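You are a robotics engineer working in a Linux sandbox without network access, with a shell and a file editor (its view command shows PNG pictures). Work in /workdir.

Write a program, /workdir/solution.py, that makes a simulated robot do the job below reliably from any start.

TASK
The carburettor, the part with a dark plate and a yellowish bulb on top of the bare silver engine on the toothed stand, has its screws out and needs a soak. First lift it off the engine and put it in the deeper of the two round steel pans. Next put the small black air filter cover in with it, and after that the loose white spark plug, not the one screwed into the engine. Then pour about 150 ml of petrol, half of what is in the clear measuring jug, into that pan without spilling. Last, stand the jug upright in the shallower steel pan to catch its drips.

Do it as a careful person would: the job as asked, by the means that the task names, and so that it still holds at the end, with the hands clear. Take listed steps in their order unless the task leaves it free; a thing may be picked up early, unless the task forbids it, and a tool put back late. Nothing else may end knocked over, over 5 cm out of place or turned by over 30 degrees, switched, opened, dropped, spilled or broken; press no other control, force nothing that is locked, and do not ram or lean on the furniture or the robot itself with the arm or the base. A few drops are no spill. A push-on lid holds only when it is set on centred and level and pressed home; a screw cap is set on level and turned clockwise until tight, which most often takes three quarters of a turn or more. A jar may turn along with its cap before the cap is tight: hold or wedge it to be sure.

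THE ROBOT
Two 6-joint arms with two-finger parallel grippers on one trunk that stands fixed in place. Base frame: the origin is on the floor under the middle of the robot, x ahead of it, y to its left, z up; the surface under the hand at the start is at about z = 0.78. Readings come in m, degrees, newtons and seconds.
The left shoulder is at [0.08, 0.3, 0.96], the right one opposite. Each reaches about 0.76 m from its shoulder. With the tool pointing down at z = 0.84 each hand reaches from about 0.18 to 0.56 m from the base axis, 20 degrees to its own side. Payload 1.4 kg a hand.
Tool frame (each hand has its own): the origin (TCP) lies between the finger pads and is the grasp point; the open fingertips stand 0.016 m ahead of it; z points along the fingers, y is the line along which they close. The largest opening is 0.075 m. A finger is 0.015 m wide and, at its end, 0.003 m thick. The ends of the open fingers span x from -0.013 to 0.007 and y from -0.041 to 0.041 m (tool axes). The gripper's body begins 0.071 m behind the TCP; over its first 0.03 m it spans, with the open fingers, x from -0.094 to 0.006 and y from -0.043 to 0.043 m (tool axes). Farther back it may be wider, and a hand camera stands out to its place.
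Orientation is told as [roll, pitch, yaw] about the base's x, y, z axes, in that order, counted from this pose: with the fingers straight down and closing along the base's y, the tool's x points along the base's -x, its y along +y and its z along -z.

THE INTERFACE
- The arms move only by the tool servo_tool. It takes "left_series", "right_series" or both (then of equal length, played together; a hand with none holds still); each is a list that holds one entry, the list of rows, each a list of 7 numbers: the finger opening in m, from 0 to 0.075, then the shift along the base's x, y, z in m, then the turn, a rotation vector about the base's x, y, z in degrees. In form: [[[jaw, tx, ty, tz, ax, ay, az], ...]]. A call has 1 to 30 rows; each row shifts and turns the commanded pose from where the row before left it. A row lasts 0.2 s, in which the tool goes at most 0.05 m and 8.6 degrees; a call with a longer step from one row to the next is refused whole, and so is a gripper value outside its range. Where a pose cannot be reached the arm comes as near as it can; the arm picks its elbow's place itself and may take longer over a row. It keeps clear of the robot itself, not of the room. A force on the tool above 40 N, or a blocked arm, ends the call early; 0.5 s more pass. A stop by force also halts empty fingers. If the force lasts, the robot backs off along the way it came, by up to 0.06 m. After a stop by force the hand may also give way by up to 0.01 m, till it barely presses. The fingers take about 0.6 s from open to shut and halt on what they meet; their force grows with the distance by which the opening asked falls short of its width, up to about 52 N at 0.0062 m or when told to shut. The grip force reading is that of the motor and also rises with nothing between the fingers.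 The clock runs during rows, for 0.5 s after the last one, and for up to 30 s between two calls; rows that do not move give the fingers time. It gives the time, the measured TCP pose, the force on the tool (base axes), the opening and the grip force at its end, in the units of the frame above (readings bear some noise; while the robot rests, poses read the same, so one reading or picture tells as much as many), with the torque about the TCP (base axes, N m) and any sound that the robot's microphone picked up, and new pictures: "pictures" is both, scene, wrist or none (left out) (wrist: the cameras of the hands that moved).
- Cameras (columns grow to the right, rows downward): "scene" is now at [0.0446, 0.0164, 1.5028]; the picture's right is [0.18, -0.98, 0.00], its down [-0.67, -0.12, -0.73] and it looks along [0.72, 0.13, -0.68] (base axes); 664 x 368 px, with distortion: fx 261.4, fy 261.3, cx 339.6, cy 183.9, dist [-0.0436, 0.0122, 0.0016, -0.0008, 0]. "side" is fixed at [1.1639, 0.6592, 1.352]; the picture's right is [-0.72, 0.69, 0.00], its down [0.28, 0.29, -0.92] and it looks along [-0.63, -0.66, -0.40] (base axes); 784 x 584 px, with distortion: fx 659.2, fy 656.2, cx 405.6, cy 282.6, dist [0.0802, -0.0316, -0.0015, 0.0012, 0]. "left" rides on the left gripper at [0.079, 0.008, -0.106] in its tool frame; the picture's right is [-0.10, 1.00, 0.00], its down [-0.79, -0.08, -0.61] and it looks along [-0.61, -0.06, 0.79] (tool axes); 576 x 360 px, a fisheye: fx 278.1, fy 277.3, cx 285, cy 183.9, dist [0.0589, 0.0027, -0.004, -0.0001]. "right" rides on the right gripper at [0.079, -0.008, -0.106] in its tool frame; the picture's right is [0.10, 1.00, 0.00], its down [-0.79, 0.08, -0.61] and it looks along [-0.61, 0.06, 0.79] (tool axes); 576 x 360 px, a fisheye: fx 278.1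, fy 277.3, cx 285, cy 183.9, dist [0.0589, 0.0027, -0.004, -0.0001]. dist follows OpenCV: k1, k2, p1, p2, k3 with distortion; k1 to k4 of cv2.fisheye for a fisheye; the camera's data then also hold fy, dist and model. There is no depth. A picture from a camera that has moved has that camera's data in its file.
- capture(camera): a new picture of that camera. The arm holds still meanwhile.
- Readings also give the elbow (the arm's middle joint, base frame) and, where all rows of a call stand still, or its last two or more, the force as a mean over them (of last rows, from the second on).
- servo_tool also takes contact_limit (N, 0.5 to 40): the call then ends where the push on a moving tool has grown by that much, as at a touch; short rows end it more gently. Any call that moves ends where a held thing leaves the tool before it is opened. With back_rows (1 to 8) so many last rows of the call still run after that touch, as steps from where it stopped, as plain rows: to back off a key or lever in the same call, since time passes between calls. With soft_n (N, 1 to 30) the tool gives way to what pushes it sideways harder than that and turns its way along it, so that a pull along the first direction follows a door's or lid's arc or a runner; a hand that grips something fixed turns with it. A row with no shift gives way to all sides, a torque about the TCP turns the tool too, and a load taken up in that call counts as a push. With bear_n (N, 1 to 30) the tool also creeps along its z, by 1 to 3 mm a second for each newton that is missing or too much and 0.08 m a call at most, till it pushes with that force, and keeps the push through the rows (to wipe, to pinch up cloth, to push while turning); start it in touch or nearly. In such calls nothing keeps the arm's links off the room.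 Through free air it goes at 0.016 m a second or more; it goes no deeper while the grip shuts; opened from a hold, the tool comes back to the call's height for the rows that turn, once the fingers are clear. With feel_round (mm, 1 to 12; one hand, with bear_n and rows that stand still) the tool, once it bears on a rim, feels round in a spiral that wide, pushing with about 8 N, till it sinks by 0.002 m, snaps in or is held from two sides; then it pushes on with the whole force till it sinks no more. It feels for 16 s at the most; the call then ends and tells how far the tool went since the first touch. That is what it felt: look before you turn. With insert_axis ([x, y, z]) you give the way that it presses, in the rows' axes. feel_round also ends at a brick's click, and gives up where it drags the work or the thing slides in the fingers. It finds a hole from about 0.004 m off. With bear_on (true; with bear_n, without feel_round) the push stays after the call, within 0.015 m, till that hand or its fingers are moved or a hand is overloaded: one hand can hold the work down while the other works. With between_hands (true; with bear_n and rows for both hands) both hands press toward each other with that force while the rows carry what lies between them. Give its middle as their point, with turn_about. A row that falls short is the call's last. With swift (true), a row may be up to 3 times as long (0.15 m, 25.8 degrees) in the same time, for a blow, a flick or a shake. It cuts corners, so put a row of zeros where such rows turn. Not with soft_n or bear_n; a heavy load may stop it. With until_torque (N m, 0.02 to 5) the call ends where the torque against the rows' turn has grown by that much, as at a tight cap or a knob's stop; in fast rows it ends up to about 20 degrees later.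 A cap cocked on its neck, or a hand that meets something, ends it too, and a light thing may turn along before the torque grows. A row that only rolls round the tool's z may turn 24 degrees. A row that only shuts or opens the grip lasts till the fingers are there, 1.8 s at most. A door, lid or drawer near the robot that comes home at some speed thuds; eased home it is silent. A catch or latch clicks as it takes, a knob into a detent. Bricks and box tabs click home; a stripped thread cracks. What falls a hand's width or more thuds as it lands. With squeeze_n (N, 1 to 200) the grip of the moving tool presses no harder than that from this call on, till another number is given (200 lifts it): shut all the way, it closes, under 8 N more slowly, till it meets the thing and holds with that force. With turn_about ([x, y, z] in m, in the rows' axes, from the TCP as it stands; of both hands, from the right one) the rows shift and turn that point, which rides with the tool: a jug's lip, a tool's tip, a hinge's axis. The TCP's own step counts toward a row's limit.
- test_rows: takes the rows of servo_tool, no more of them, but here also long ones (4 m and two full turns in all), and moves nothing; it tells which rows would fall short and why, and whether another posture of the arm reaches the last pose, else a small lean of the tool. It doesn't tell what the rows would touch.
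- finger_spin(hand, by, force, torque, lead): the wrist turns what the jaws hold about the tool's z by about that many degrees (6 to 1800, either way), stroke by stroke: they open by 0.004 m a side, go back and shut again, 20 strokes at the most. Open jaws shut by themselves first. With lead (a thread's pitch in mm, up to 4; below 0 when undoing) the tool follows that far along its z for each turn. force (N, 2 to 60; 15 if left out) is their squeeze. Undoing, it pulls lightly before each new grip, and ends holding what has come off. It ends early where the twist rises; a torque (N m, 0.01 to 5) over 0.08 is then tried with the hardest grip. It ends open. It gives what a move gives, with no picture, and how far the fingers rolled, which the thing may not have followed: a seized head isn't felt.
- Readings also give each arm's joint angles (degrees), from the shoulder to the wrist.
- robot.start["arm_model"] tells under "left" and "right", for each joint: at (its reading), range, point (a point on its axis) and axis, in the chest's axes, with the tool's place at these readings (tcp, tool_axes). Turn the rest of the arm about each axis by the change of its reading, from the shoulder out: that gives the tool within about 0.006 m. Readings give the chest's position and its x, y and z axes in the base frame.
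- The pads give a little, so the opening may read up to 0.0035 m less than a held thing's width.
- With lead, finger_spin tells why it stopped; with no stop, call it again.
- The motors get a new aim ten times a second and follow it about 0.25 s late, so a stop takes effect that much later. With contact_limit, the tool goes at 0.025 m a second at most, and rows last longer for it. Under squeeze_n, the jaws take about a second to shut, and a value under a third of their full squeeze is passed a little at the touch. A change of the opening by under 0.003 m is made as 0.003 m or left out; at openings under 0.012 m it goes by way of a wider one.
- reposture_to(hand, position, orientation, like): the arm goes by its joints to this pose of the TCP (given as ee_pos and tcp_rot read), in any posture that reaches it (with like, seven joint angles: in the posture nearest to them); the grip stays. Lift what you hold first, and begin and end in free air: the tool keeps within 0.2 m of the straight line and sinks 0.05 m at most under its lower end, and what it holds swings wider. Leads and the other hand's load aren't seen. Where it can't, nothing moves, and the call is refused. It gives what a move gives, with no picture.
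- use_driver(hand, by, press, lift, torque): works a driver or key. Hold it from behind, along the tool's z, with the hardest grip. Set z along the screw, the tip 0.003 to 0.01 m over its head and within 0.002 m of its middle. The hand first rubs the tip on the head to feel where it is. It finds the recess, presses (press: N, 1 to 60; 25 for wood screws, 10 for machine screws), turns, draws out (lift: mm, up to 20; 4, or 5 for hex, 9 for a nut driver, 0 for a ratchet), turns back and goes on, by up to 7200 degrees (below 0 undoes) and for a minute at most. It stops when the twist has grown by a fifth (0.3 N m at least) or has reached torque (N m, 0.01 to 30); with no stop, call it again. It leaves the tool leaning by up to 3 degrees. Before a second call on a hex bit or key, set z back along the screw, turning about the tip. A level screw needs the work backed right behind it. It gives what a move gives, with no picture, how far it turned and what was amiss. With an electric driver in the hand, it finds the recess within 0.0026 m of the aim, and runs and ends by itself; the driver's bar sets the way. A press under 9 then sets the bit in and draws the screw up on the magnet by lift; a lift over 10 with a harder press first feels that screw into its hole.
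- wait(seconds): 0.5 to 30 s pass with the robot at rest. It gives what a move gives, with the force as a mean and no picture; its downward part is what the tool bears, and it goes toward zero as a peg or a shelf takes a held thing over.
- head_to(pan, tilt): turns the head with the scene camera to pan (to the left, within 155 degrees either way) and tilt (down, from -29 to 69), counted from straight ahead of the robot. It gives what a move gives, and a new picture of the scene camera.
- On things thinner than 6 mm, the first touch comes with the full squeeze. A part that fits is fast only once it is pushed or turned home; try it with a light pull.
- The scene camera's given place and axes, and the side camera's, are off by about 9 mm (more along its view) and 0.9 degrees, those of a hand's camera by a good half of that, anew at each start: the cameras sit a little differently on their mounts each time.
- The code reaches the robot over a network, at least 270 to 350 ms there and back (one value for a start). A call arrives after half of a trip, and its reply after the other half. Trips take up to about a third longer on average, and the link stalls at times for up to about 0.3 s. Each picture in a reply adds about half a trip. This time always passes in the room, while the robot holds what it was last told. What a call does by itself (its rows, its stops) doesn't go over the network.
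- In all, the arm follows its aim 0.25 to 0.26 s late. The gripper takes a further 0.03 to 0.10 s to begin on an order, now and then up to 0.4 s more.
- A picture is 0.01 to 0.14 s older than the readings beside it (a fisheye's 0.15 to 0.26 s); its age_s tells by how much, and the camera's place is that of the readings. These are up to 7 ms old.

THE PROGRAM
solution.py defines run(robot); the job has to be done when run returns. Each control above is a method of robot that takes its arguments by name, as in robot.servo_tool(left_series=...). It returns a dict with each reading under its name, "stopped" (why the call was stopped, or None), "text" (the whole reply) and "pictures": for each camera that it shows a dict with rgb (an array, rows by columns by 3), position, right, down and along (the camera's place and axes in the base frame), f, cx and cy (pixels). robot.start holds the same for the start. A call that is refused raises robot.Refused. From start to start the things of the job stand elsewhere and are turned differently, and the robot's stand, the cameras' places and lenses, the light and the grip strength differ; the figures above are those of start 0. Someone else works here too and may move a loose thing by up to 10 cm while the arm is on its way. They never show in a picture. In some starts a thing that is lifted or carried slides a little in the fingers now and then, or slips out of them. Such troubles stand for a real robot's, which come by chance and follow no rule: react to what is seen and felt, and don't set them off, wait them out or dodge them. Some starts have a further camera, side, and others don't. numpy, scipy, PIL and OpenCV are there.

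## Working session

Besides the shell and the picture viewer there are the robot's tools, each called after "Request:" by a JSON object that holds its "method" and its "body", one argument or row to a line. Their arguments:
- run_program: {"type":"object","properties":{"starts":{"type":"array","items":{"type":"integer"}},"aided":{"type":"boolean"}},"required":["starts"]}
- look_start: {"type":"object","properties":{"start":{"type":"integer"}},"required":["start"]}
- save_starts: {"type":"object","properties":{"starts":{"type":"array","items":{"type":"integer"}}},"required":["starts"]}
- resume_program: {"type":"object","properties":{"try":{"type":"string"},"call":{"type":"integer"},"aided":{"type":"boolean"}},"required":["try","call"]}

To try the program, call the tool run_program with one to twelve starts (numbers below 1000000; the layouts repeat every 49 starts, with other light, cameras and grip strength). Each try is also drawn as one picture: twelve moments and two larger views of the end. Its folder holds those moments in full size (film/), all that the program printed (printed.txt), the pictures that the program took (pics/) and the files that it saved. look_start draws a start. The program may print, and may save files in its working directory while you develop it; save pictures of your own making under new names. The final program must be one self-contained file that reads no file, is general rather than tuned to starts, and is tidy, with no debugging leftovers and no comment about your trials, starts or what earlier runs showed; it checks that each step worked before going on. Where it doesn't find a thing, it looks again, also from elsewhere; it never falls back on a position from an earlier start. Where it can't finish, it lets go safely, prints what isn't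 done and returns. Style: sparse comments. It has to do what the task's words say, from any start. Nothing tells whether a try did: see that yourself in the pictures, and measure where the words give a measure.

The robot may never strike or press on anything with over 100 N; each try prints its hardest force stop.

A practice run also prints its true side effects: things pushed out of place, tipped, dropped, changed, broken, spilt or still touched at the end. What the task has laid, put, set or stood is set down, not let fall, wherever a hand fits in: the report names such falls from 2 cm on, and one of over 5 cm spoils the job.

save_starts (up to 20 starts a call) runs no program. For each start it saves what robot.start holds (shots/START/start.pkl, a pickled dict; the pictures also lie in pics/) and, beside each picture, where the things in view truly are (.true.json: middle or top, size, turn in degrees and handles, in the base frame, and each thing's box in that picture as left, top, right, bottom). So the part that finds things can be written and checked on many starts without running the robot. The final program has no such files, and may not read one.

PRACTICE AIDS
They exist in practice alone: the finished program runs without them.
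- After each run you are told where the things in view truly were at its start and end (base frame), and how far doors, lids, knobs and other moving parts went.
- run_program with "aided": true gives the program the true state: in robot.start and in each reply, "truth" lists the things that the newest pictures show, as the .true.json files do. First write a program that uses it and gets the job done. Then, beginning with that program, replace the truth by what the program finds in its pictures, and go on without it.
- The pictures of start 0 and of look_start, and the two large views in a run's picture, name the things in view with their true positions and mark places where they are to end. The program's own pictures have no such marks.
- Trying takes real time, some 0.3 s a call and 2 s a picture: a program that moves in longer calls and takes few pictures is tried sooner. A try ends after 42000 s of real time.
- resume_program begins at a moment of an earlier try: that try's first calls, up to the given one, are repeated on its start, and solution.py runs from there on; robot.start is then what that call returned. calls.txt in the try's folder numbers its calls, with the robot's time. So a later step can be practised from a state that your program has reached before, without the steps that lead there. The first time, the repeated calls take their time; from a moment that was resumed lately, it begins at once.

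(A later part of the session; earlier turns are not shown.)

```bash
cd /workdir && cat src/g_scene.py
```

```text
from f_things import *
PARTS = ("carb", "cover", "plug")
TILES = np.stack(np.meshgrid(np.arange(0.3, 0.9, 0.16), np.arange(-0.56, 0.6, 0.16), BENCH), -1).reshape(-1, 3)
AHEAD = (0, 52)
LIKELY = 0.7


def at_hand(points):
    return (points[..., 0] < 0.92) & (np.abs(points[..., 1]) < 0.68) & (points[..., 2] > BENCH - 0.001)


def best_of(found):
    return max(found, key=lambda f: f[0], default=(0.0, None))


def lying(kind, ground, rests, every=1):
    return [pose(rot_z(yaw), ground) @ rest for rest in rests for yaw in kind.yaws[::every]]


def scan(shape, view, poses, step):
    """The best match on each tile of the bench."""
    return [found for tile in TILES
            for found in search(shape, [view], [shifted(T, tile) for T in poses], square(0.08, step), step)]


def tinted_poses(tints, possible):
    """Sets of poses that put a thing's two tinted spots where the pictures show such spots."""
    around = Rotation.random(4000, random_state=0).apply(UP)
    found = []
    for (a, first), (b, second) in itertools.permutations(tints, 2):
        for score, place in first.places(possible):
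            others = place + around * np.linalg.norm(b - a)
            votes = second.votes(others).sum(0) * possible(others)
            ways = [(score + votes[k], pose(facing(around[k]), place)) for k in np.argsort(-votes)[:60]]
            found += [(total, [A @ pose(rot_z(spin)) @ inv(pose(facing(b - a), a)) for spin in range(0, 360, 12)])
                      for total, A in distinct(ways, 4, angle=12)]
    return [poses for _, poses in sorted(found, key=lambda f: -f[0])[:6]]


def in_hand(shape, shots, H, roll=3):
    """A held thing's pose in the tool's axes. It is taken to have slid only where that fits clearly better."""
    views, pads = [shot.from_tool() for shot in shots], np.zeros(3)
    slides = search(shape, views, [pose(rot(Y * a)) @ H for a in np.radians(np.arange(-21, 22, 7))],
                    square(0.016, 0.002)[:, [0, 2, 1]], 0.003, keep=3)
    tries = ([(0, H, 0.0006, (0.6, 0.6, roll / 5)), (0.02, H, (0.003, 0.002, 0.003), (3, 3, roll))]
             + [(0.05, T, (0.003, 0.002, 0.003), (3, 5, roll)) for _, T in slides])
    return best_of((score - doubt - 6 * np.linalg.norm(apply(U - H, shape.hull), axis=1).mean(), U)
                   for doubt, *near in tries for score, U in [fit(shape, views, *near, pads)])[1]


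def petrol_in(shots, H, expected):
    """How well the surface shows in pictures of the held jug at several tilts, and the volume (ml) under it."""
    patches = [Patch(shot.from_tool(), apply(H, JUG.middle), JUG.radius + 0.015) for shot in shots]

    def one_rater(patch, up, volume, near, slack, jug_weight):
        """Rows hold the jug's turn and shift, the error of the vertical and the change of the volume."""
        def state(x):
            poses = moved(H, np.zeros(3), x)
            return poses, np.einsum("ni,nij->nj", up + np.cross(x[:, 6:9], up), poses[:, :3, :3])

        def rate(x):
            poses, ups = state(x)
            shear = np.tile(np.eye(4), (len(x), 1, 1))
            shear[:, 2, :2] = was[:2] / was[2] - ups[:, :2] / ups[:, 2:]
            shear[:, 2, 3] = (x[:, 9] - near[9]) * SCALE_Z[4] / SCALE_ML[4]
            return jug_weight * jug(poses) + surface(poses @ shear)

        (P,), (was,) = state(near[None])
        jug, surface = (patch.scorer(shape, P, slack)[0] for shape in (JUG, petrol_surface(was, volume + near[9])))
        return rate

    def rater(volume, near, slack, jug_weight=1.5):
        rates = [one_rater(p, shot.tool[2, :3], volume, near, slack, jug_weight) for p, shot in zip(patches, shots)]
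        return lambda x: np.mean([rate(x) for rate in rates], 0)

    def reading(volume):
        spread = np.r_[np.radians([2] * 3), [0.002] * 3, np.radians([1.3] * 3), 25]
        best = climb(functools.partial(rater, volume), spread, rounds=8)[1]
        return rater(volume, best, 0.001, 0)(best[None])[0], volume + best[9]

    # The jug's own bottom looks like a very low level.
    found = max(map(reading, range(90, 400, 30)), key=lambda f: f[0] - 0.0005 * abs(f[1] - expected) - (f[1] < 65))
    return reading(reading(found[1])[1])


class Scene(World):
    """Finds the things in pictures and keeps track of where they are."""

    def __init__(self, rig):
        super().__init__()
        self.rig = rig
        self.before, self.lost = {}, set()

    def where(self, name):
        return self.things[name][0]

    def middle(self, name):
        return apply(self.where(name), KINDS[name].shape.middle)

    def in_tin(self, name):
        offset = self.middle(name) - self.where("tin")[:3, 3]
        return np.hypot(*offset[:2]) < 0.072 and offset[2] < 0.085

    def note(self, name, T):
        if name == "tin" and name in self.things:
            for part in [part for part in PARTS if part in self.things and self.in_tin(part)]:
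                self.note(part, shifted(self.where(part), T[:3, 3] - self.where(name)[:3, 3]))
        if name == "carb" and name not in self.before:
            stand = pose(rot_z(bearing(T[:3, 0])), np.r_[T[:2, 3], BENCH + SEAT]) @ inv(ON_ENGINE)
            self.things["engine"] = (stand, ENGINE.solids)
        self.things[name] = (T, KINDS[name].shape.solids)
        self.lost.discard(name)

    def hiding(self, *names):
        return lambda points: self.distance(points, (*names, "bench", "trunk", "clutter", "jug")) + 0.002

    def hidden(self, name, view):
        shape = KINDS[name].shape
        return all(patch.scorer(shape, self.where(name), 0.001, self.hiding(name))[1] < 0.25
                   for patch in patches_of([view], self.middle(name), shape.radius + 0.02))

    def look(self, pan=None, tilt=None):
        """A picture from the head, with the arms masked."""
        rig = self.rig
        reply = rig.call("capture", camera="scene") if pan is None else rig.call("head_to", pan=pan, tilt=tilt)
        view = rig.cal.place(View(reply["pictures"]["scene"]))
        for arm in rig.arms:
            centres, radii = arm_balls(arm, arm.q[None])
            view.hide(centres[0, radii > 0], radii[radii > 0])
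        return view

    def find_edge(self, view):
        xs = np.arange(0.19, 0.45, 0.004)
        grid = np.stack(np.meshgrid(xs, np.linspace(-0.5, 0.5, 60), BENCH), -1)[:, :, 0]
        grey = np.log(sample(view.rgb, view.project(grid)).mean(2) + 12)
        self.edge = xs[1 + np.median(grey[:, 2:] - grey[:, :-2], 0).argmax()]

    def on_engine(self, view):
        """Likely poses of the carburettor: a yellow bulb within reach, with the plate and the stand that go with it."""
        bulbs = [f for f in scan(BULB, view, [pose(p=UP * (SEAT + BULB_AT[2]))], 0.003)
                 if min(np.hypot(*(f[1][:2, 3] - arm.foot[:2])) for arm in self.rig.arms) < 0.62]
        for bulb, B in distinct(bulbs, 4):
            turned = [B @ pose(rot_z(yaw)) @ pose(p=-BULB_AT) for yaw in range(0, 360, 8)]
            for plate, T in search(CARB, [view], turned, square(0.004, 0.002), 0.003, keep=3):
                stands = [T @ pose(rot_z(yaw)) @ inv(ON_ENGINE) for yaw in (-6, 0, 6)]
                yield bulb / 2 + plate + best_of(search(ENGINE, [view], stands, square(0.008, 0.002), 0.004))[0], T

    def changes(self, name, view):
        """The head's picture, masked to what looks different since a thing was picked up."""
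        before = self.before[name]
        px = before.project(view.eye + view.rays(np.dstack(np.meshgrid(np.arange(view.w), np.arange(view.h)))))
        now, then = (blurred(np.log(rgb + np.float32(14)), 0.8) for rgb in (view.rgb, sample(before.rgb, px)))
        now -= np.median(now - then, (0, 1))
        near = np.ones((3, 3), np.uint8)
        change = np.maximum(now - cv2.dilate(then, near), cv2.erode(then, near) - now).max(2)
        change *= before.inside(px) * view.clear() * sample(before.clear(), px)
        fresh = copy.copy(view)
        fresh.mask = cv2.dilate(cv2.medianBlur(np.uint8(change > 0.1), 3), near, iterations=3)
        return fresh

    def grounds_in(self, name, view):
        """Places at which a thing would lie in the part of a picture that counts."""
        points = square(0.68, 0.034) + (0, 0, BENCH + (0.32 if name == "carb" else 0.08))
        points = points[points[:, 0] > self.edge - 0.02]
        for _ in range(20):
            points[:, 2] -= np.maximum(self.distance(points, (name, "trunk", "jug")), 0)
        points = thinned(np.vstack([points, points * (1, 1, 0) + UP * BENCH]), 0.01)
        px = view.project(points + UP * 0.01)
        share = view.inside(px) * sample(blurred(np.float32(view.clear()), 5), px)
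        return [T[:3, 3] for _, T in distinct([(s, pose(p=p)) for s, p in zip(share, points) if s > 0.1], 24, 0.04)]

    def guesses(self, name, view):
        """Poses at which the head's picture may show a thing, the likeliest first."""
        kind = KINDS[name]
        if name in self.before:
            fresh = self.changes(name, view)
            found = [f for ground in self.grounds_in(name, fresh) for f in
                     search(kind.shape, [fresh], lying(kind, ground, kind.rests, 2), square(0.032, 0.004), 0.004)]
            found.append((0.12, self.where(name)))
        elif name == "carb":
            found = self.on_engine(view)
        else:
            poses = lying(kind, np.zeros(3), kind.rests[:1], max(1, len(kind.yaws) // 15))
            found = [(score + 0.2 * in_sight(self.hiding(*KINDS), apply(T, [kind.shape.middle]), view.eye, 0.5)[0], T)
                     for score, T in scan(kind.shape, view, poses, 0.004)]
        found = [(score - self.doubt(name, T), T) for score, T in found if at_hand(apply(T, kind.shape.middle))]
        return [T for _, T in distinct(found, 3, 0.07, 360)]

    def doubt(self, name, T):
        """What speaks against a place: it is far from where the thing was, off the bench, or taken."""
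        far = {other: np.linalg.norm(self.middle(other) - apply(T, KINDS[name].shape.middle))
               for other in KINDS if other in self.things}
        strayed = min(0.1, 0.5 * far.pop(name, 0))
        among_parts = bool(self.before) and name not in self.before and far.get("tin", 1) < 0.085
        return strayed + 0.1 * (T[0, 3] < self.edge or any(d < 0.02 for d in far.values())) + 0.3 * among_parts

    @staticmethod
    def ground(name, T):
        shape = KINDS[name].shape
        centre = apply(T, shape.middle) if name in PARTS else T[:3, 3]
        return np.r_[centre[:2], max(apply(T, shape.hull)[:, 2].min(), BENCH)]

    def propped(self, name, views, ground):
        """The best matches among the poses, any way up, in which a thing lies on what is near it."""
        shape, spots = KINDS[name].shape, square(0.044, 0.004)
        tops = self.relief(ground, 0.11, (name, "trunk"))
        poses = [pose(R, ground + UP * 0.04 - R @ shape.middle)
                 for R in Rotation.random(900, random_state=0).as_matrix()]
        rises = [resting_heights(tops, apply(T, shape.skin(0.007)) - ground * (1, 1, 0), spots) for T in poses]
        return search(shape, views, poses, spots + np.minimum(rises, 0.06)[..., None] * UP, 0.005, keep=8)

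    def identify(self, name, shots, head, guess):
        """The score and pose of the best match near a guess. What has been handled may lie any way up, or lean."""
        kind, ground, handled = KINDS[name], self.ground(name, guess), name in self.before
        views, raised = shots if len(shots) > 1 else shots + [head], ground[2] > BENCH + 0.003
        refit = functools.partial(fit, kind.shape, views, blocked=self.hiding(name), floor=BENCH - 0.001)
        height = functools.partial(self.distance, skip=(name, "trunk"))
        shifts = np.vstack([square(0.03, 0.003) + UP * z for z in ((-0.016, -0.008, 0, 0.008, 0.016)
                                                                    if raised and handled else (0,))])
        tries = search(kind.shape, views, lying(kind, ground, kind.rests if handled else kind.rests[:1]),
                       shifts, 0.004, keep=6 if handled else 3)
        found = [refit(T, (0.005, 0.005, 0.004 if raised else 0.0005), (0.5, 0.5, 8)) for _, T in tries]
        tints = [(at, Tint(shots + [head], *spot)) for at, *spot in CARB_TINTS if name == "carb"]
        if handled:
            tries += distinct([f for poses in tinted_poses(tints, lambda p: at_hand(p) & (height(p) < 0.09))
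                               for f in search(kind.shape, views, poses, np.zeros((1, 3)), 0.004, 2)], 4, 0.01, 20)
            if np.linalg.norm(ground - self.middle("tin")) < 0.125:
                tries += self.propped(name, views, ground)
            found += [(score - 0.02, U) for score, U in (refit(T, 0.006, 12) for _, T in tries)]

        def credit(T):
            colour = sum(0.1 * tint.votes(apply(T, [at])).sum() - 0.09 for at, tint in tints)
            return min(colour, 0.1) - 8 * max(0, height(apply(T, kind.shape.skin(0.007))).min() - 0.006)

        return best_of((score + credit(T), T) for score, T in found)

    def track(self, name, shot, head):
        """Updates a thing's pose from a hand's and the head's picture. Tells whether it has been moved."""
        kind, T, hiding = KINDS[name], self.where(name), self.hiding(name)
        views, spread = [shot, head], ((0.004, 0.004, 0.001), (0.3, 0.3, 3))
        if all(self.hidden(name, view) for view in views):
            return False
        here = fit(kind.shape, views, T, *spread, blocked=hiding)[0]
        tries = [f for tile in square(0.076, 0.076)
                 for f in search(kind.shape, views, [shifted(T, tile)], square(0.04, 0.004), 0.004)]
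        there, other = best_of(fit(kind.shape, views, U, *spread, blocked=hiding) for _, U in distinct(tries, 2))
        if there > max(1.35 * here, LIKELY * kind.sure) and gap(T, other)[0] > 0.012:
            self.note(name, other)
            return True
        if here < 0.4 * kind.sure:
            self.lost.add(name)
            raise Trouble(f"the {kind.label} is not where it was")
        score, T = fit(kind.shape, [shot], T, *spread, blocked=hiding)
        if score > LIKELY * kind.sure and name != "plug" and not self.rig.right.holds("jug"):
            self.note(name, T)
        return False
```

```bash
cd /workdir && cat src/f_things.py; ls runs/034_start416 | head -30; wc runs/034_start416/diag.txt
```

```text
from e_fit import *
PLAIN, DARK = {EDGE: 1}, {EDGE: 0.7, LIGHT: -0.7}
PLATE = np.array([(-0.0387, -0.033), (-0.036, -0.039), (-0.030, -0.0415), (0.014, -0.0415), (0.020, -0.039),
                  (0.0225, -0.033), (0.0225, 0.0315), (0.020, 0.0385), (0.014, 0.0415), (0.002, 0.0415),
                  (-0.008, 0.0375), (-0.033, 0.0143), (-0.0387, 0.0043)])
FLANGE = np.array([(0.0165, -0.0424), (0.0205, -0.0374), (0.028, 0), (0.0312, 0.0407), (-0.0312, 0.0407),
                   (-0.028, 0), (-0.0205, -0.0374), (-0.0165, -0.0424)])


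def oblong(x0, y0, x1, y1, z):
    return loop([(x0, y0), (x1, y0), (x1, y1), (x0, y1)], z)


CARB = Shape([(("prism", PLATE, (0.0286, 0.037)), {EDGE: 1, LIGHT: -0.3}),
              (("box", (-0.0135, -0.0066, 0), (0.032, 0.032, 0.029)), {LIGHT: -0.4}),
              (("rod", (0.0315, 0.015, 0.0165), (0.0365, 0.015, 0.0165), 0.0084), {WARM: 2.5}),
              (("rod", (-0.012, -0.048, 0.024), (-0.012, -0.048, 0.0277), 0.0061), {WARM: 2.5}),
              (("box", (0.005, 0.03, 0.006), (0.036, 0.048, 0.024)), {})],
             [(loop(PLATE, 0.037), {EDGE: 0.5}), (ring(0.0052, 0.0364, (0.0053, 0.0153)), {LIGHT: -1.5}),
              (oblong(-0.0155, -0.0365, -0.004, -0.0295, 0.0364), {LIGHT: 1}),
              (oblong(0.003, -0.0325, 0.0135, -0.0265, 0.0364), {LIGHT: 1})])
BULB = Shape([(("rod", (0, 0, 0), (0, 0, 0.001), 0.0084), {WARM: 1, LIGHT: 0.5})])
BULB_AT, KNOB_AT, SEAT = np.array([0.035, 0.015, 0.0165]), np.array([-0.012, -0.048, 0.026]), 0.251
CARB_TINTS = [(BULB_AT, 0.0084, (0.115, 0.37)), (KNOB_AT, 0.0065, (0.345, 0.57))]
ON_ENGINE = pose(p=(-0.010, -0.003, SEAT))
ENGINE = Shape([(("rod", heading(a) * 0.07 + UP * 0.12, heading(a) * 0.102 + UP * 0.005, 0.0055), DARK)
                for a in (11, 101, 191, 281)]
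               + [(("drum", 0.094, (0.127, 0.133)), {}),
                  (("box", (-0.071, -0.091, 0.14), (0.048, 0.069, 0.243)), {}),
                  (("box", (-0.055, -0.063, 0.14), (0.04, -0.025, 0.266)), {}),
                  (("rod", (0.006, 0.057, 0.19), (0.006, 0.097, 0.19), 0.012), {}),
                  (("rod", (-0.031, 0.067, 0.238), (-0.108, 0.028, 0.228), 0.008), {}),
                  (("rod", (-0.108, 0.028, 0.228), (-0.154, -0.028, 0.164), 0.008), {})],
               [(ring(0.0885, 0.1335), {EDGE: 1, LIGHT: 1})])
COVER = Shape([(("prism", FLANGE, (0, 0.0136)), DARK),
               (("box", (-0.017, -0.027, 0.0106), (0.017, 0.0372, 0.0266)), DARK)],
              [(ring(0.005, 0.0285, (0, -0.0185)), {EDGE: 1.2, LIGHT: -1.2})])
PLUG = Shape([(("drum", 0.0018, (-0.024, -0.013)), {EDGE: 0.5}),
              (("drum", 0.0054, (-0.015, 0.004)), {EDGE: 0.7, LIGHT: 0.8}),
              (("drum", 0.0096, (0.0025, 0.014)), {EDGE: 0.6}),
              (("drum", 0.0068, (0.012, 0.0222)), {EDGE: 0.5, LIGHT: -0.7})])
TIN = Shape([(("wall", (0.0735, 0.003), (0.080, 0.054), 0.003), {}), (("drum", 0.072, (0, 0.004)), {})],
            [(ring(0.0828, 0.0572), PLAIN), (ring(0.0772, 0.0565), {EDGE: 0.5, LIGHT: -0.5}),
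             (ring(0.0703, 0.0045), {EDGE: 0.3, LIGHT: 0.7})])
DISH = Shape([(("wall", (0.0655, 0.012), (0.0715, 0.039), 0.002), {EDGE: 0.5}), (("drum", 0.06, (0, 0.013)), {})],
             [(ring(0.0724, 0.0408), {EDGE: 1, LIGHT: -0.3}), (ring(0.0635, 0.0135), {EDGE: 0.4})])
SCALE_ML = np.arange(9) * 125.0
SCALE_Z = np.array([0.0018, 0.0195, 0.0362, 0.0522, 0.0674, 0.082, 0.096, 0.1093, 0.1222])
SPOUT = np.array([-0.0695, 0, 0.145])
AROUND = np.arange(0, 361, 6)


def jug_wall(degrees, z):
    a, z = np.broadcast_arrays(np.radians(degrees), z)
    r = 0.0481 + 0.079 * z
    return np.stack([r * np.cos(a), r * np.sin(a), z], -1)


def jug_shape():
    rim = jug_wall(AROUND, 0.145) * (0.99, 0.99, 1) - np.outer(np.exp(-((AROUND - 180) / 17) ** 2), (0.01, 0, 0))
    lines = [(rim, PLAIN), (ring(0.0492, 0.005), {EDGE: 0.8})]
    for k, z in enumerate(SCALE_Z[1:]):
        lines.append((jug_wall((-112, -107, -96 if k % 2 else -103), z), {RED: 1.3}))
        lines += [(jug_wall((-93, -85, -67 if k == 7 else -76), z + dz), {RED: 1.3}) for dz in (-0.002, 0.002) if k % 2]
    hook = [(0.0932, 0, 0.0355), (0.0964, 0, 0.12), (0.088, 0, 0.1315), (0.06, 0, 0.135)]
    return Shape([(("wall", (0.0475, 0.001), (0.0588, 0.1445), 0.001), {EDGE: 0.8})]
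                 + [(("rod", a, b, np.array([0.005, 0.0095, 0.005])), {EDGE: 1.2}) for a, b in zip(hook, hook[1:])],
                 lines, clear=True)


JUG = jug_shape()


def petrol_surface(up, volume):
    """Where the surface meets the jug's wall at this volume (ml), with up given in the jug's axes."""
    r, a, ml = np.meshgrid(np.sqrt((np.arange(12) + 0.5) / 12), AROUND[1:], np.arange(2.5, 1240, 5))
    drops = jug_wall(a, np.interp(ml, np.r_[SCALE_ML, 1240], np.r_[SCALE_Z, 0.144]))
    drops[..., :2] *= r[..., None]
    low, high = (jug_wall(AROUND, z) * (0.972, 0.972, 1) for z in (SCALE_Z[0], 0.144))
    share = (np.quantile(drops @ up, max(volume, 20) / 1240) - low @ up) / ((high - low) @ up)
    return Shape([(JUG.solids[0], {})], [((low + (high - low) * share[:, None])[share > 0], PLAIN)], clear=True)


def resting_poses(shape, centre):
    """The ways in which a shape with this centre of mass can lie, the most upright first."""
    planes = ConvexHull(shape.hull).equations
    heights = -planes @ np.r_[centre, 1]
    feet = centre + planes[:, :3] * heights[:, None]
    stable = (feet @ planes[:, :3].T + planes[:, 3]).max(1) < 0.003
    rests = []
    for k in np.argsort(heights):
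        up = -planes[k, :3]
        if stable[k] and all(up @ T[2, :3] < 0.94 for T in rests):
            R = np.eye(3) if up[2] > 0.999 else facing(up).T
            rests.append(pose(R, np.r_[-(R @ shape.middle)[:2], -planes[k, 3]]))
    return sorted(rests, key=lambda T: -T[2, 2])


Kind = namedtuple("Kind", "label shape sure yaws rests pinches opening", defaults=([np.eye(4)], (), JAW))
Pinch = namedtuple("Pinch", "cost point axis width")
X, Y, Z = np.eye(3)
KINDS = {
    "carb": Kind("carburettor", CARB, 0.27, range(0, 360, 12), resting_poses(CARB, (0.003, 0.005, 0.022)),
                 [Pinch(0, (-0.008, -0.0255, 0.0365), X, 0.059), Pinch(6, (-0.005, 0.013, 0.016), Y, 0.05),
                  Pinch(6, (0.006, 0.012, 0.0185), Z, 0.035), Pinch(12, (-0.01, -0.024, 0.033), Z, 0.008)]),
    "cover": Kind("air filter cover", COVER, 0.36, range(0, 360, 12), resting_poses(COVER, (0, 0.003, 0.011)),
                  [Pinch(0, (0, 0.005, 0.008), X, 0.06), Pinch(3, (0, -0.012, 0.008), X, 0.057),
                   Pinch(15, (0, 0.005, 0.031), X, 0.034), Pinch(6, (0, 0.003, 0.0133), Z, 0.026)]),
    "plug": Kind("spark plug", PLUG, 0.29, range(0, 360, 15), [pose(rot(Y * np.pi / 2), UP * 0.0096)],
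                 [Pinch(0, (0, 0, 0.007), heading(a), 0.019) for a in (90, 60, 120)], 0.04),
    "tin": Kind("deep pan", TIN, 0.28, [0]),
    "dish": Kind("shallow pan", DISH, 0.24, [0]),
    "jug": Kind("measuring jug", JUG, 0.22, range(0, 360, 6))}
calls.txt
diag.txt
film
film.png
img0.pkl
img1.pkl
img2.pkl
img3.pkl
img4.pkl
img5.pkl
img6.pkl
img7.pkl
log.pkl
notes.pkl
pics
printed.txt
solution.py
  97 1763 9383 runs/034_start416/diag.txt
```

```bash
cd /workdir && cat runs/034_start416/diag.txt | cut -c1-200; cat runs/034_start416/printed.txt | head -20
```

```text
[-1] {'only': 'carb', 'carb': 17}
[47] identify jug 3 0.31 err 0,-2,1 yaw -1 tilt 0/0 guess err 0,-1,0 yaw -9 tilt 0/0 2s
[57] identify tin 3 0.46 err 1,-1,1 yaw 0 tilt 1/0 guess err -1,0,-1 yaw 0 tilt 0/0 1s
[67] identify carb 3 0.38 err -5,2,1 yaw 0 tilt 1/0 guess err -4,2,1 yaw -3 tilt 0/0 2s
[72] track carb False was err -5,2,1 yaw 0 tilt 1/0 now err -2,1,-0 yaw 0 tilt 1/0 1s
[76] track carb False was err -2,1,-0 yaw 0 tilt 1/0 now err -0,-2,-2 yaw -1 tilt 1/0 1s
[85] in_hand carb was err -0,-0,-0 yaw -2 tilt 3/2 now err -0,-1,1 yaw -1 tilt 3/2 w 0.0588 0s
[86] dropping carb [0.462 0.099 1.113]
[87] Trouble: DEV DROP
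[101] identify tin 3 0.51 err 1,-0,1 yaw 0 tilt 0/0 guess err -1,0,-1 yaw 0 tilt 0/0 1s
[111] identify carb 3 0.06 err 101,378,155 yaw -69 tilt 140/180 guess err 16,251,272 yaw -16 tilt 102/180 17s
[120] identify carb 3 0.23 err -5,17,13 yaw 7 tilt 174/180 guess err 8,261,244 yaw -45 tilt 0/180 16s
[129] identify carb 3 0.10 err 0,1,0 yaw -1 tilt 180/180 guess err -5,17,13 yaw 7 tilt 174/180 17s
[135] identify carb 3 0.02 err 25,72,29 yaw 164 tilt 121/180 guess err -66,23,93 yaw -100 tilt 103/180 34s
[139] identify carb 1 -0.00 err 39,32,23 yaw 94 tilt 136/180 guess err 249,305,5 yaw -124 tilt 31/180 9s
[148] identify carb 3 -0.06 err -40,-92,60 yaw -105 tilt 158/180 guess err -83,-140,21 yaw -109 tilt 82/180 32s
[157] identify carb 3 0.31 err -3,9,3 yaw 4 tilt 174/180 guess err 24,217,222 yaw -37 tilt 103/180 16s
[166] identify carb 3 0.10 err 1,2,0 yaw 0 tilt 180/180 guess err -3,9,3 yaw 4 tilt 174/180 15s
[170] identify carb 1 0.09 err -3,2,1 yaw -4 tilt 178/180 guess err 241,255,1 yaw -39 tilt 180/180 8s
[179] identify carb 3 0.26 err -3,10,3 yaw 5 tilt 174/180 guess err 24,209,222 yaw -37 tilt 103/180 16s
[188] identify carb 3 0.08 err 0,1,1 yaw -0 tilt 180/180 guess err -3,10,3 yaw 5 tilt 174/180 13s
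[198] identify carb 3 0.36 err -3,6,1 yaw 4 tilt 177/180 guess err 95,329,12 yaw 30 tilt 55/180 12s
[208] identify carb 3 0.08 err -0,2,1 yaw -1 tilt 180/180 guess err -3,6,1 yaw 4 tilt 177/180 14s
[212] identify carb 1 -0.03 err 242,296,18 yaw -151 tilt 51/180 guess err 239,279,1 yaw -39 tilt 180/180 8s
[212] Trouble: the carburettor is nowhere to be seen
[224] identify tin 3 0.53 err 1,0,1 yaw 0 tilt 0/0 guess err -1,0,-1 yaw 0 tilt 0/0 1s
[234] identify carb 3 0.12 err -20,41,9 yaw -131 tilt 19/180 guess err 16,253,272 yaw -16 tilt 102/180 15s
[243] identify carb 3 0.10 err 0,1,0 yaw -1 tilt 180/180 guess err -20,41,9 yaw -131 tilt 19/180 13s
[252] identify carb 3 0.19 err -3,8,5 yaw -1 tilt 175/180 guess err 62,289,245 yaw -45 tilt 23/180 15s
[261] identify carb 3 0.09 err -2,2,2 yaw -1 tilt 180/180 guess err -3,8,5 yaw -1 tilt 175/180 14s
[269] identify carb 3 0.16 err -6,10,8 yaw -10 tilt 166/180 guess err 16,253,272 yaw -16 tilt 102/180 16s
[278] identify carb 3 0.10 err 1,2,0 yaw 1 tilt 180/180 guess err -6,10,8 yaw -10 tilt 166/180 15s
[284] identify carb 3 -0.00 err -36,40,29 yaw -108 tilt 64/180 guess err -70,23,94 yaw -100 tilt 103/180 33s
[294] identify carb 3 0.29 err -2,6,1 yaw 2 tilt 177/180 guess err 24,217,222 yaw -37 tilt 103/180 15s
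[303] identify carb 3 0.08 err 0,2,0 yaw -0 tilt 180/180 guess err -2,6,1 yaw 2 tilt 177/180 14s
[312] identify carb 3 0.20 err -4,13,12 yaw 1 tilt 176/180 guess err 98,229,152 yaw 62 tilt 50/180 15s
[321] identify carb 3 0.10 err -0,2,-0 yaw -1 tilt 180/180 guess err -4,13,12 yaw 1 tilt 176/180 17s
[329] identify carb 2 0.01 err 315,497,28 yaw -121 tilt 139/180 guess err 191,253,37 yaw -28 tilt 103/180 8s
[340] identify carb 3 0.28 err -2,7,2 yaw 2 tilt 176/180 guess err 24,209,222 yaw -37 tilt 103/180 16s
[349] identify carb 3 0.07 err -1,2,0 yaw -1 tilt 180/180 guess err -2,7,2 yaw 2 tilt 176/180 14s
[358] identify carb 3 0.35 err -3,7,1 yaw 3 tilt 177/180 guess err 95,329,12 yaw 30 tilt 55/180 13s
[368] identify carb 3 0.08 err -0,2,1 yaw -1 tilt 180/180 guess err -3,7,1 yaw 3 tilt 177/180 16s
[375] identify carb 2 -0.05 err 185,437,12 yaw -14 tilt 55/180 guess err 208,408,29 yaw -136 tilt 102/180 9s
[375] Trouble: the carburettor is nowhere to be seen
[388] identify tin 3 0.53 err 1,0,1 yaw 0 tilt 0/0 guess err -1,0,-1 yaw 0 tilt 0/0 1s
[396] identify carb 2 0.04 err 319,724,24 yaw 7 tilt 90/180 guess err 203,393,12 yaw 30 tilt 55/180 8s
[405] identify carb 3 0.02 err 359,797,10 yaw 171 tilt 163/180 guess err 64,289,245 yaw -45 tilt 23/180 16s
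[408] identify carb 1 0.05 err -5,4,1 yaw -6 tilt 177/180 guess err 249,305,5 yaw -124 tilt 31/180 9s
[412] identify carb 2 0.07 err 181,784,24 yaw 143 tilt 139/180 guess err 203,393,12 yaw 30 tilt 55/180 8s
[422] identify carb 3 0.31 err -3,9,3 yaw 4 tilt 175/180 guess err 24,217,222 yaw -37 tilt 103/180 16s
[431] identify carb 3 0.08 err -1,2,0 yaw -3 tilt 180/180 guess err -3,9,3 yaw 4 tilt 175/180 14s
[438] identify carb 2 0.15 err 365,768,18 yaw -177 tilt 149/180 guess err 292,418,27 yaw -57 tilt 117/180 9s
[444] identify carb 3 -0.06 err 217,742,20 yaw 78 tilt 155/180 guess err 365,768,18 yaw -177 tilt 149/180 13s
[453] identify carb 3 0.11 err 0,2,1 yaw 0 tilt 180/180 guess err -6,9,1 yaw -15 tilt 180/180 15s
[463] identify carb 3 0.25 err -6,18,9 yaw 7 tilt 164/180 guess err 24,209,222 yaw -37 tilt 103/180 18s
[472] identify carb 3 0.10 err 0,2,0 yaw 0 tilt 180/180 guess err -6,18,9 yaw 7 tilt 164/180 15s
[476] identify carb 1 -0.03 err 241,295,19 yaw -142 tilt 50/180 guess err 239,277,1 yaw -39 tilt 180/180 8s
[484] identify carb 3 0.34 err -3,8,1 yaw 5 tilt 177/180 guess err 95,325,12 yaw 30 tilt 55/180 14s
[494] identify carb 3 0.08 err -0,2,0 yaw -0 tilt 180/180 guess err -3,8,1 yaw 5 tilt 177/180 14s
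[494] Trouble: the carburettor is nowhere to be seen
[507] identify tin 3 0.51 err 1,-0,1 yaw 0 tilt 1/0 guess err -1,0,-1 yaw 0 tilt 0/0 1s
[517] identify carb 3 0.15 err -9,11,10 yaw -14 tilt 163/180 guess err 16,255,272 yaw -16 tilt 102/180 16s
[526] identify carb 3 0.10 err 0,2,0 yaw -0 tilt 180/180 guess err -9,11,10 yaw -14 tilt 163/180 14s
[535] identify carb 3 0.19 err -2,8,6 yaw 1 tilt 170/180 guess err 16,255,272 yaw -16 tilt 102/180 16s
[544] identify carb 3 0.07 err -0,2,0 yaw -1 tilt 180/180 guess err -2,8,6 yaw 1 tilt 170/180 15s
[548] identify carb 1 -0.04 err 25,4,23 yaw -6 tilt 26/180 guess err 249,305,5 yaw -124 tilt 31/180 9s
[554] identify carb 3 0.03 err 341,768,22 yaw -49 tilt 134/180 guess err 64,289,245 yaw -45 tilt 23/180 17s
[564] identify carb 3 0.30 err -3,8,2 yaw 2 tilt 175/180 guess err 24,217,222 yaw -37 tilt 103/180 17s
[573] identify carb 3 0.08 err 0,2,1 yaw 1 tilt 180/180 guess err -3,8,2 yaw 2 tilt 175/180 14s
[579] identify carb 3 -0.02 err -41,-82,26 yaw 36 tilt 73/180 guess err -98,-126,35 yaw -88 tilt 102/180 34s
[583] identify carb 1 0.10 err -2,2,3 yaw -4 tilt 172/180 guess err 241,255,1 yaw -39 tilt 180/180 8s
[592] identify carb 3 0.28 err -6,18,9 yaw 3 tilt 163/180 guess err 24,209,222 yaw -37 tilt 103/180 17s
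[601] identify carb 3 0.10 err 0,2,0 yaw 0 tilt 180/180 guess err -6,18,9 yaw 3 tilt 163/180 15s
[611] identify carb 3 0.37 err -3,6,1 yaw 2 tilt 177/180 guess err 95,329,12 yaw 30 tilt 55/180 13s
[621] identify carb 3 0.09 err -0,2,0 yaw -1 tilt 180/180 guess err -3,6,1 yaw 2 tilt 177/180 15s
[628] identify carb 2 -0.00 err 376,778,28 yaw -99 tilt 96/180 guess err 208,408,29 yaw -136 tilt 102/180 9s
[628] Trouble: the carburettor is nowhere to be seen
[641] identify tin 3 0.52 err 1,0,1 yaw 0 tilt 0/0 guess err -1,0,-1 yaw 0 tilt 0/0 1s
[651] identify carb 3 0.15 err -9,12,11 yaw -13 tilt 162/180 guess err 16,253,272 yaw -16 tilt 102/180 16s
[660] identify carb 3 0.11 err 0,2,0 yaw -0 tilt 180/180 guess err -9,12,11 yaw -13 tilt 162/180 14s
[669] identify carb 3 0.15 err -1,6,4 yaw 3 tilt 172/180 guess err 16,251,272 yaw -16 tilt 102/180 18s
[678] identify carb 3 0.10 err -0,2,0 yaw -0 tilt 180/180 guess err -1,6,4 yaw 3 tilt 172/180 14s
[686] identify carb 3 0.12 err -2,11,6 yaw 2 tilt 169/180 guess err 64,289,245 yaw -45 tilt 23/180 16s
[695] identify carb 3 0.10 err 0,2,0 yaw 0 tilt 180/180 guess err -2,11,6 yaw 2 tilt 169/180 14s
[701] identify carb 3 0.04 err -26,53,28 yaw -129 tilt 44/180 guess err -70,23,93 yaw -100 tilt 103/180 33s
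[711] identify carb 3 0.28 err -3,10,3 yaw 4 tilt 174/180 guess err 24,217,222 yaw -37 tilt 103/180 17s
[720] identify carb 3 0.11 err 0,2,0 yaw -1 tilt 180/180 guess err -3,10,3 yaw 4 tilt 174/180 15s
[724] identify carb 1 0.08 err 1,2,0 yaw -2 tilt 179/180 guess err 241,255,1 yaw -39 tilt 180/180 8s
[730] identify carb 3 0.03 err -14,73,23 yaw -165 tilt 23/180 guess err 56,304,262 yaw -82 tilt 50/180 16s
[740] identify carb 3 0.27 err -3,12,4 yaw 4 tilt 172/180 guess err 24,209,222 yaw -37 tilt 103/180 17s
[749] identify carb 3 0.08 err -3,2,1 yaw -3 tilt 180/180 guess err -3,12,4 yaw 4 tilt 172/180 15s
[757] identify carb 3 0.37 err -3,5,1 yaw 1 tilt 178/180 guess err 91,329,12 yaw 30 tilt 55/180 14s
[766] identify carb 3 0.07 err -0,2,0 yaw -1 tilt 180/180 guess err -3,5,1 yaw 1 tilt 178/180 15s
[770] identify carb 1 0.03 err 126,365,186 yaw 32 tilt 118/180 guess err 237,279,1 yaw -39 tilt 180/180 8s
[770] Trouble: the carburettor is nowhere to be seen
[770] Not done (the carburettor is nowhere to be seen): put the carburettor in the deep pan; put the air filter cover in the deep pan; put the spark plug in the deep pan; pour the petrol; stand the ju
[773] cpu 1810 real 5330
{'only': 'carb', 'carb': 17}
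Trouble: DEV DROP
Trouble: the carburettor is nowhere to be seen
Trouble: the carburettor is nowhere to be seen
Trouble: the carburettor is nowhere to be seen
Trouble: the carburettor is nowhere to be seen
Trouble: the carburettor is nowhere to be seen
Not done (the carburettor is nowhere to be seen): put the carburettor in the deep pan; put the air filter cover in the deep pan; put the spark plug in the deep pan; pour the petrol; stand the jug in the shallow pan
cpu 1810 real 5330
```

View /workdir/runs/034_start416/film.png

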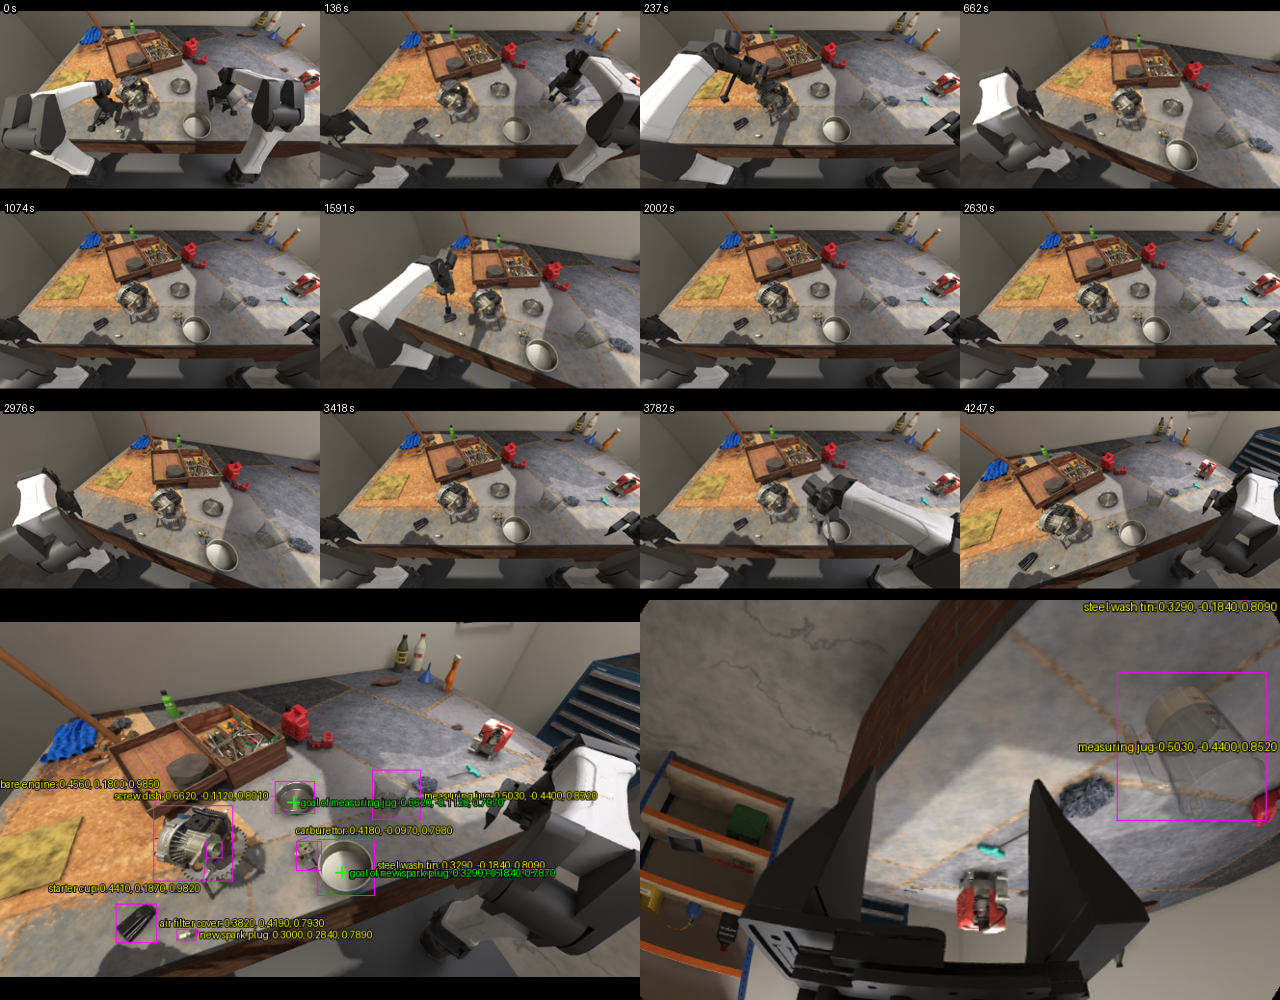

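```bash
cd /workdir && cat tools/notes.py; cat tools/pmont.py; python tools/pmont.py 034_start416 right 120 130
```

```text
from data import *
from h_job import *
import g_scene
cv2.setNumThreads(1)
Note=namedtuple('Note','what name views T things before out')
def notes(run):
    log=logio.load(run); out=[]
    for w,n,V,T,pre,bef,o in pickle.load(open(f'/workdir/runs/{run}/notes.pkl','rb')):
        vs=[]
        for d in V:
            v=object.__new__(Shot if 'side' in d else View); v.__dict__.update(d); v.rgb=list(log[v.i][2]['pictures'].values())[0]['rgb']; v.links=None; v.name=w
            if 'mask' not in d:
                v.mask=np.ones((v.h,v.w),np.uint8)
                if d.get('balls'): v.hide(*zip(*d['balls']))
            vs.append(v)
        out.append(Note(w,n,vs,T,pre,bef,o))
    head=next(v for N in out for v in N.views if not v.fisheye)
    ov=View(next(o for n,k,o in log if n=='head_to')['pictures']['scene'])
    st=log[0][2]; c=Frozen({h:Kinematics(st['arm_model'][h],pose(np.array(st['chest axes']).T,st['chest position'])) for h in SIDES},ov)
    D=inv(head.told)@head.pose; c.head=np.r_[rotvec(D[:3,:3]),D[:3,3]]; c.log=log
    return c,out
class Frozen(Calibration):
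    def place(s,v):
        if not isinstance(v,Shot): return super().place(v)
        if not hasattr(v,'base'): v.base=v.tool@inv(twist(v.own)); v.mnt=inv(v.tool)@v.pose
        v.tool=v.base@twist(v.own); v.pose=v.tool@v.mnt; return v
def scene_of(N):
    sc=Scene(None)
    sc.note('carb',N.things['engine']@ON_ENGINE); sc.before={n:None for n in N.before}; sc.things.pop('carb')
    for n,T in N.things.items():
        if n in KINDS: sc.things[n]=(T,KINDS[n].shape.solids)
    return sc
CEN={'carb':(0,0,0.0185),'cover':(0,0,0.0133),'plug':(0,0,0),'tin':(0,0,0.0285),'dish':(0,0,0.0205),'jug':(0.0155,0,0.072)}
def err(n,T,v): return ((apply(T,CEN[n])-v.truth[NAMES[n]]['centre'])*1e3).round().astype(int)
def runs(p): return sorted(os.path.basename(d) for d in glob.glob(f'/workdir/runs/{p}_start*'))
"""mont.py RUNDIR cam from to [step] -> v/m.png"""
import sys,glob,cv2,numpy as np,os
d,cam,a,b=sys.argv[1],sys.argv[2],int(sys.argv[3]),int(sys.argv[4]); st=int(sys.argv[5]) if len(sys.argv)>5 else 1
fs=[f for f in sorted(glob.glob(f'/workdir/runs/{d}/pics/*_{cam}.png')) if a<=int(os.path.basename(f)[:3])<=b][::st][:12]
ims=[]
for f in fs:
    im=cv2.imread(f); cv2.putText(im,os.path.basename(f)[:3],(5,20),0,0.7,(0,255,255),2); ims.append(im)
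while len(ims)%3: ims.append(ims[0]*0)
cv2.imwrite('/workdir/v/m.png',np.vstack([np.hstack(ims[i:i+3]) for i in range(0,len(ims),3)])); print([os.path.basename(f)[:3] for f in fs])Traceback (most recent call last):
  File "/workdir/tools/pmont.py", line 9, in <module>
    cv2.imwrite('/workdir/v/m.png',np.vstack([np.hstack(ims[i:i+3]) for i in range(0,len(ims),3)])); print([os.path.basename(f)[:3] for f in fs])
                                   ~~~~~~~~~^^^^^^^^^^^^^^^^^^^^^^^^^^^^^^^^^^^^^^^^^^^^^^^^^^^^^^
    return _nx.concatenate(arrs, 0, dtype=dtype, casting=casting)
           ~~~~~~~~~~~~~~~^^^^^^^^^^^^^^^^^^^^^^^^^^^^^^^^^^^^^^^
ValueError: need at least one array to concatenate
```

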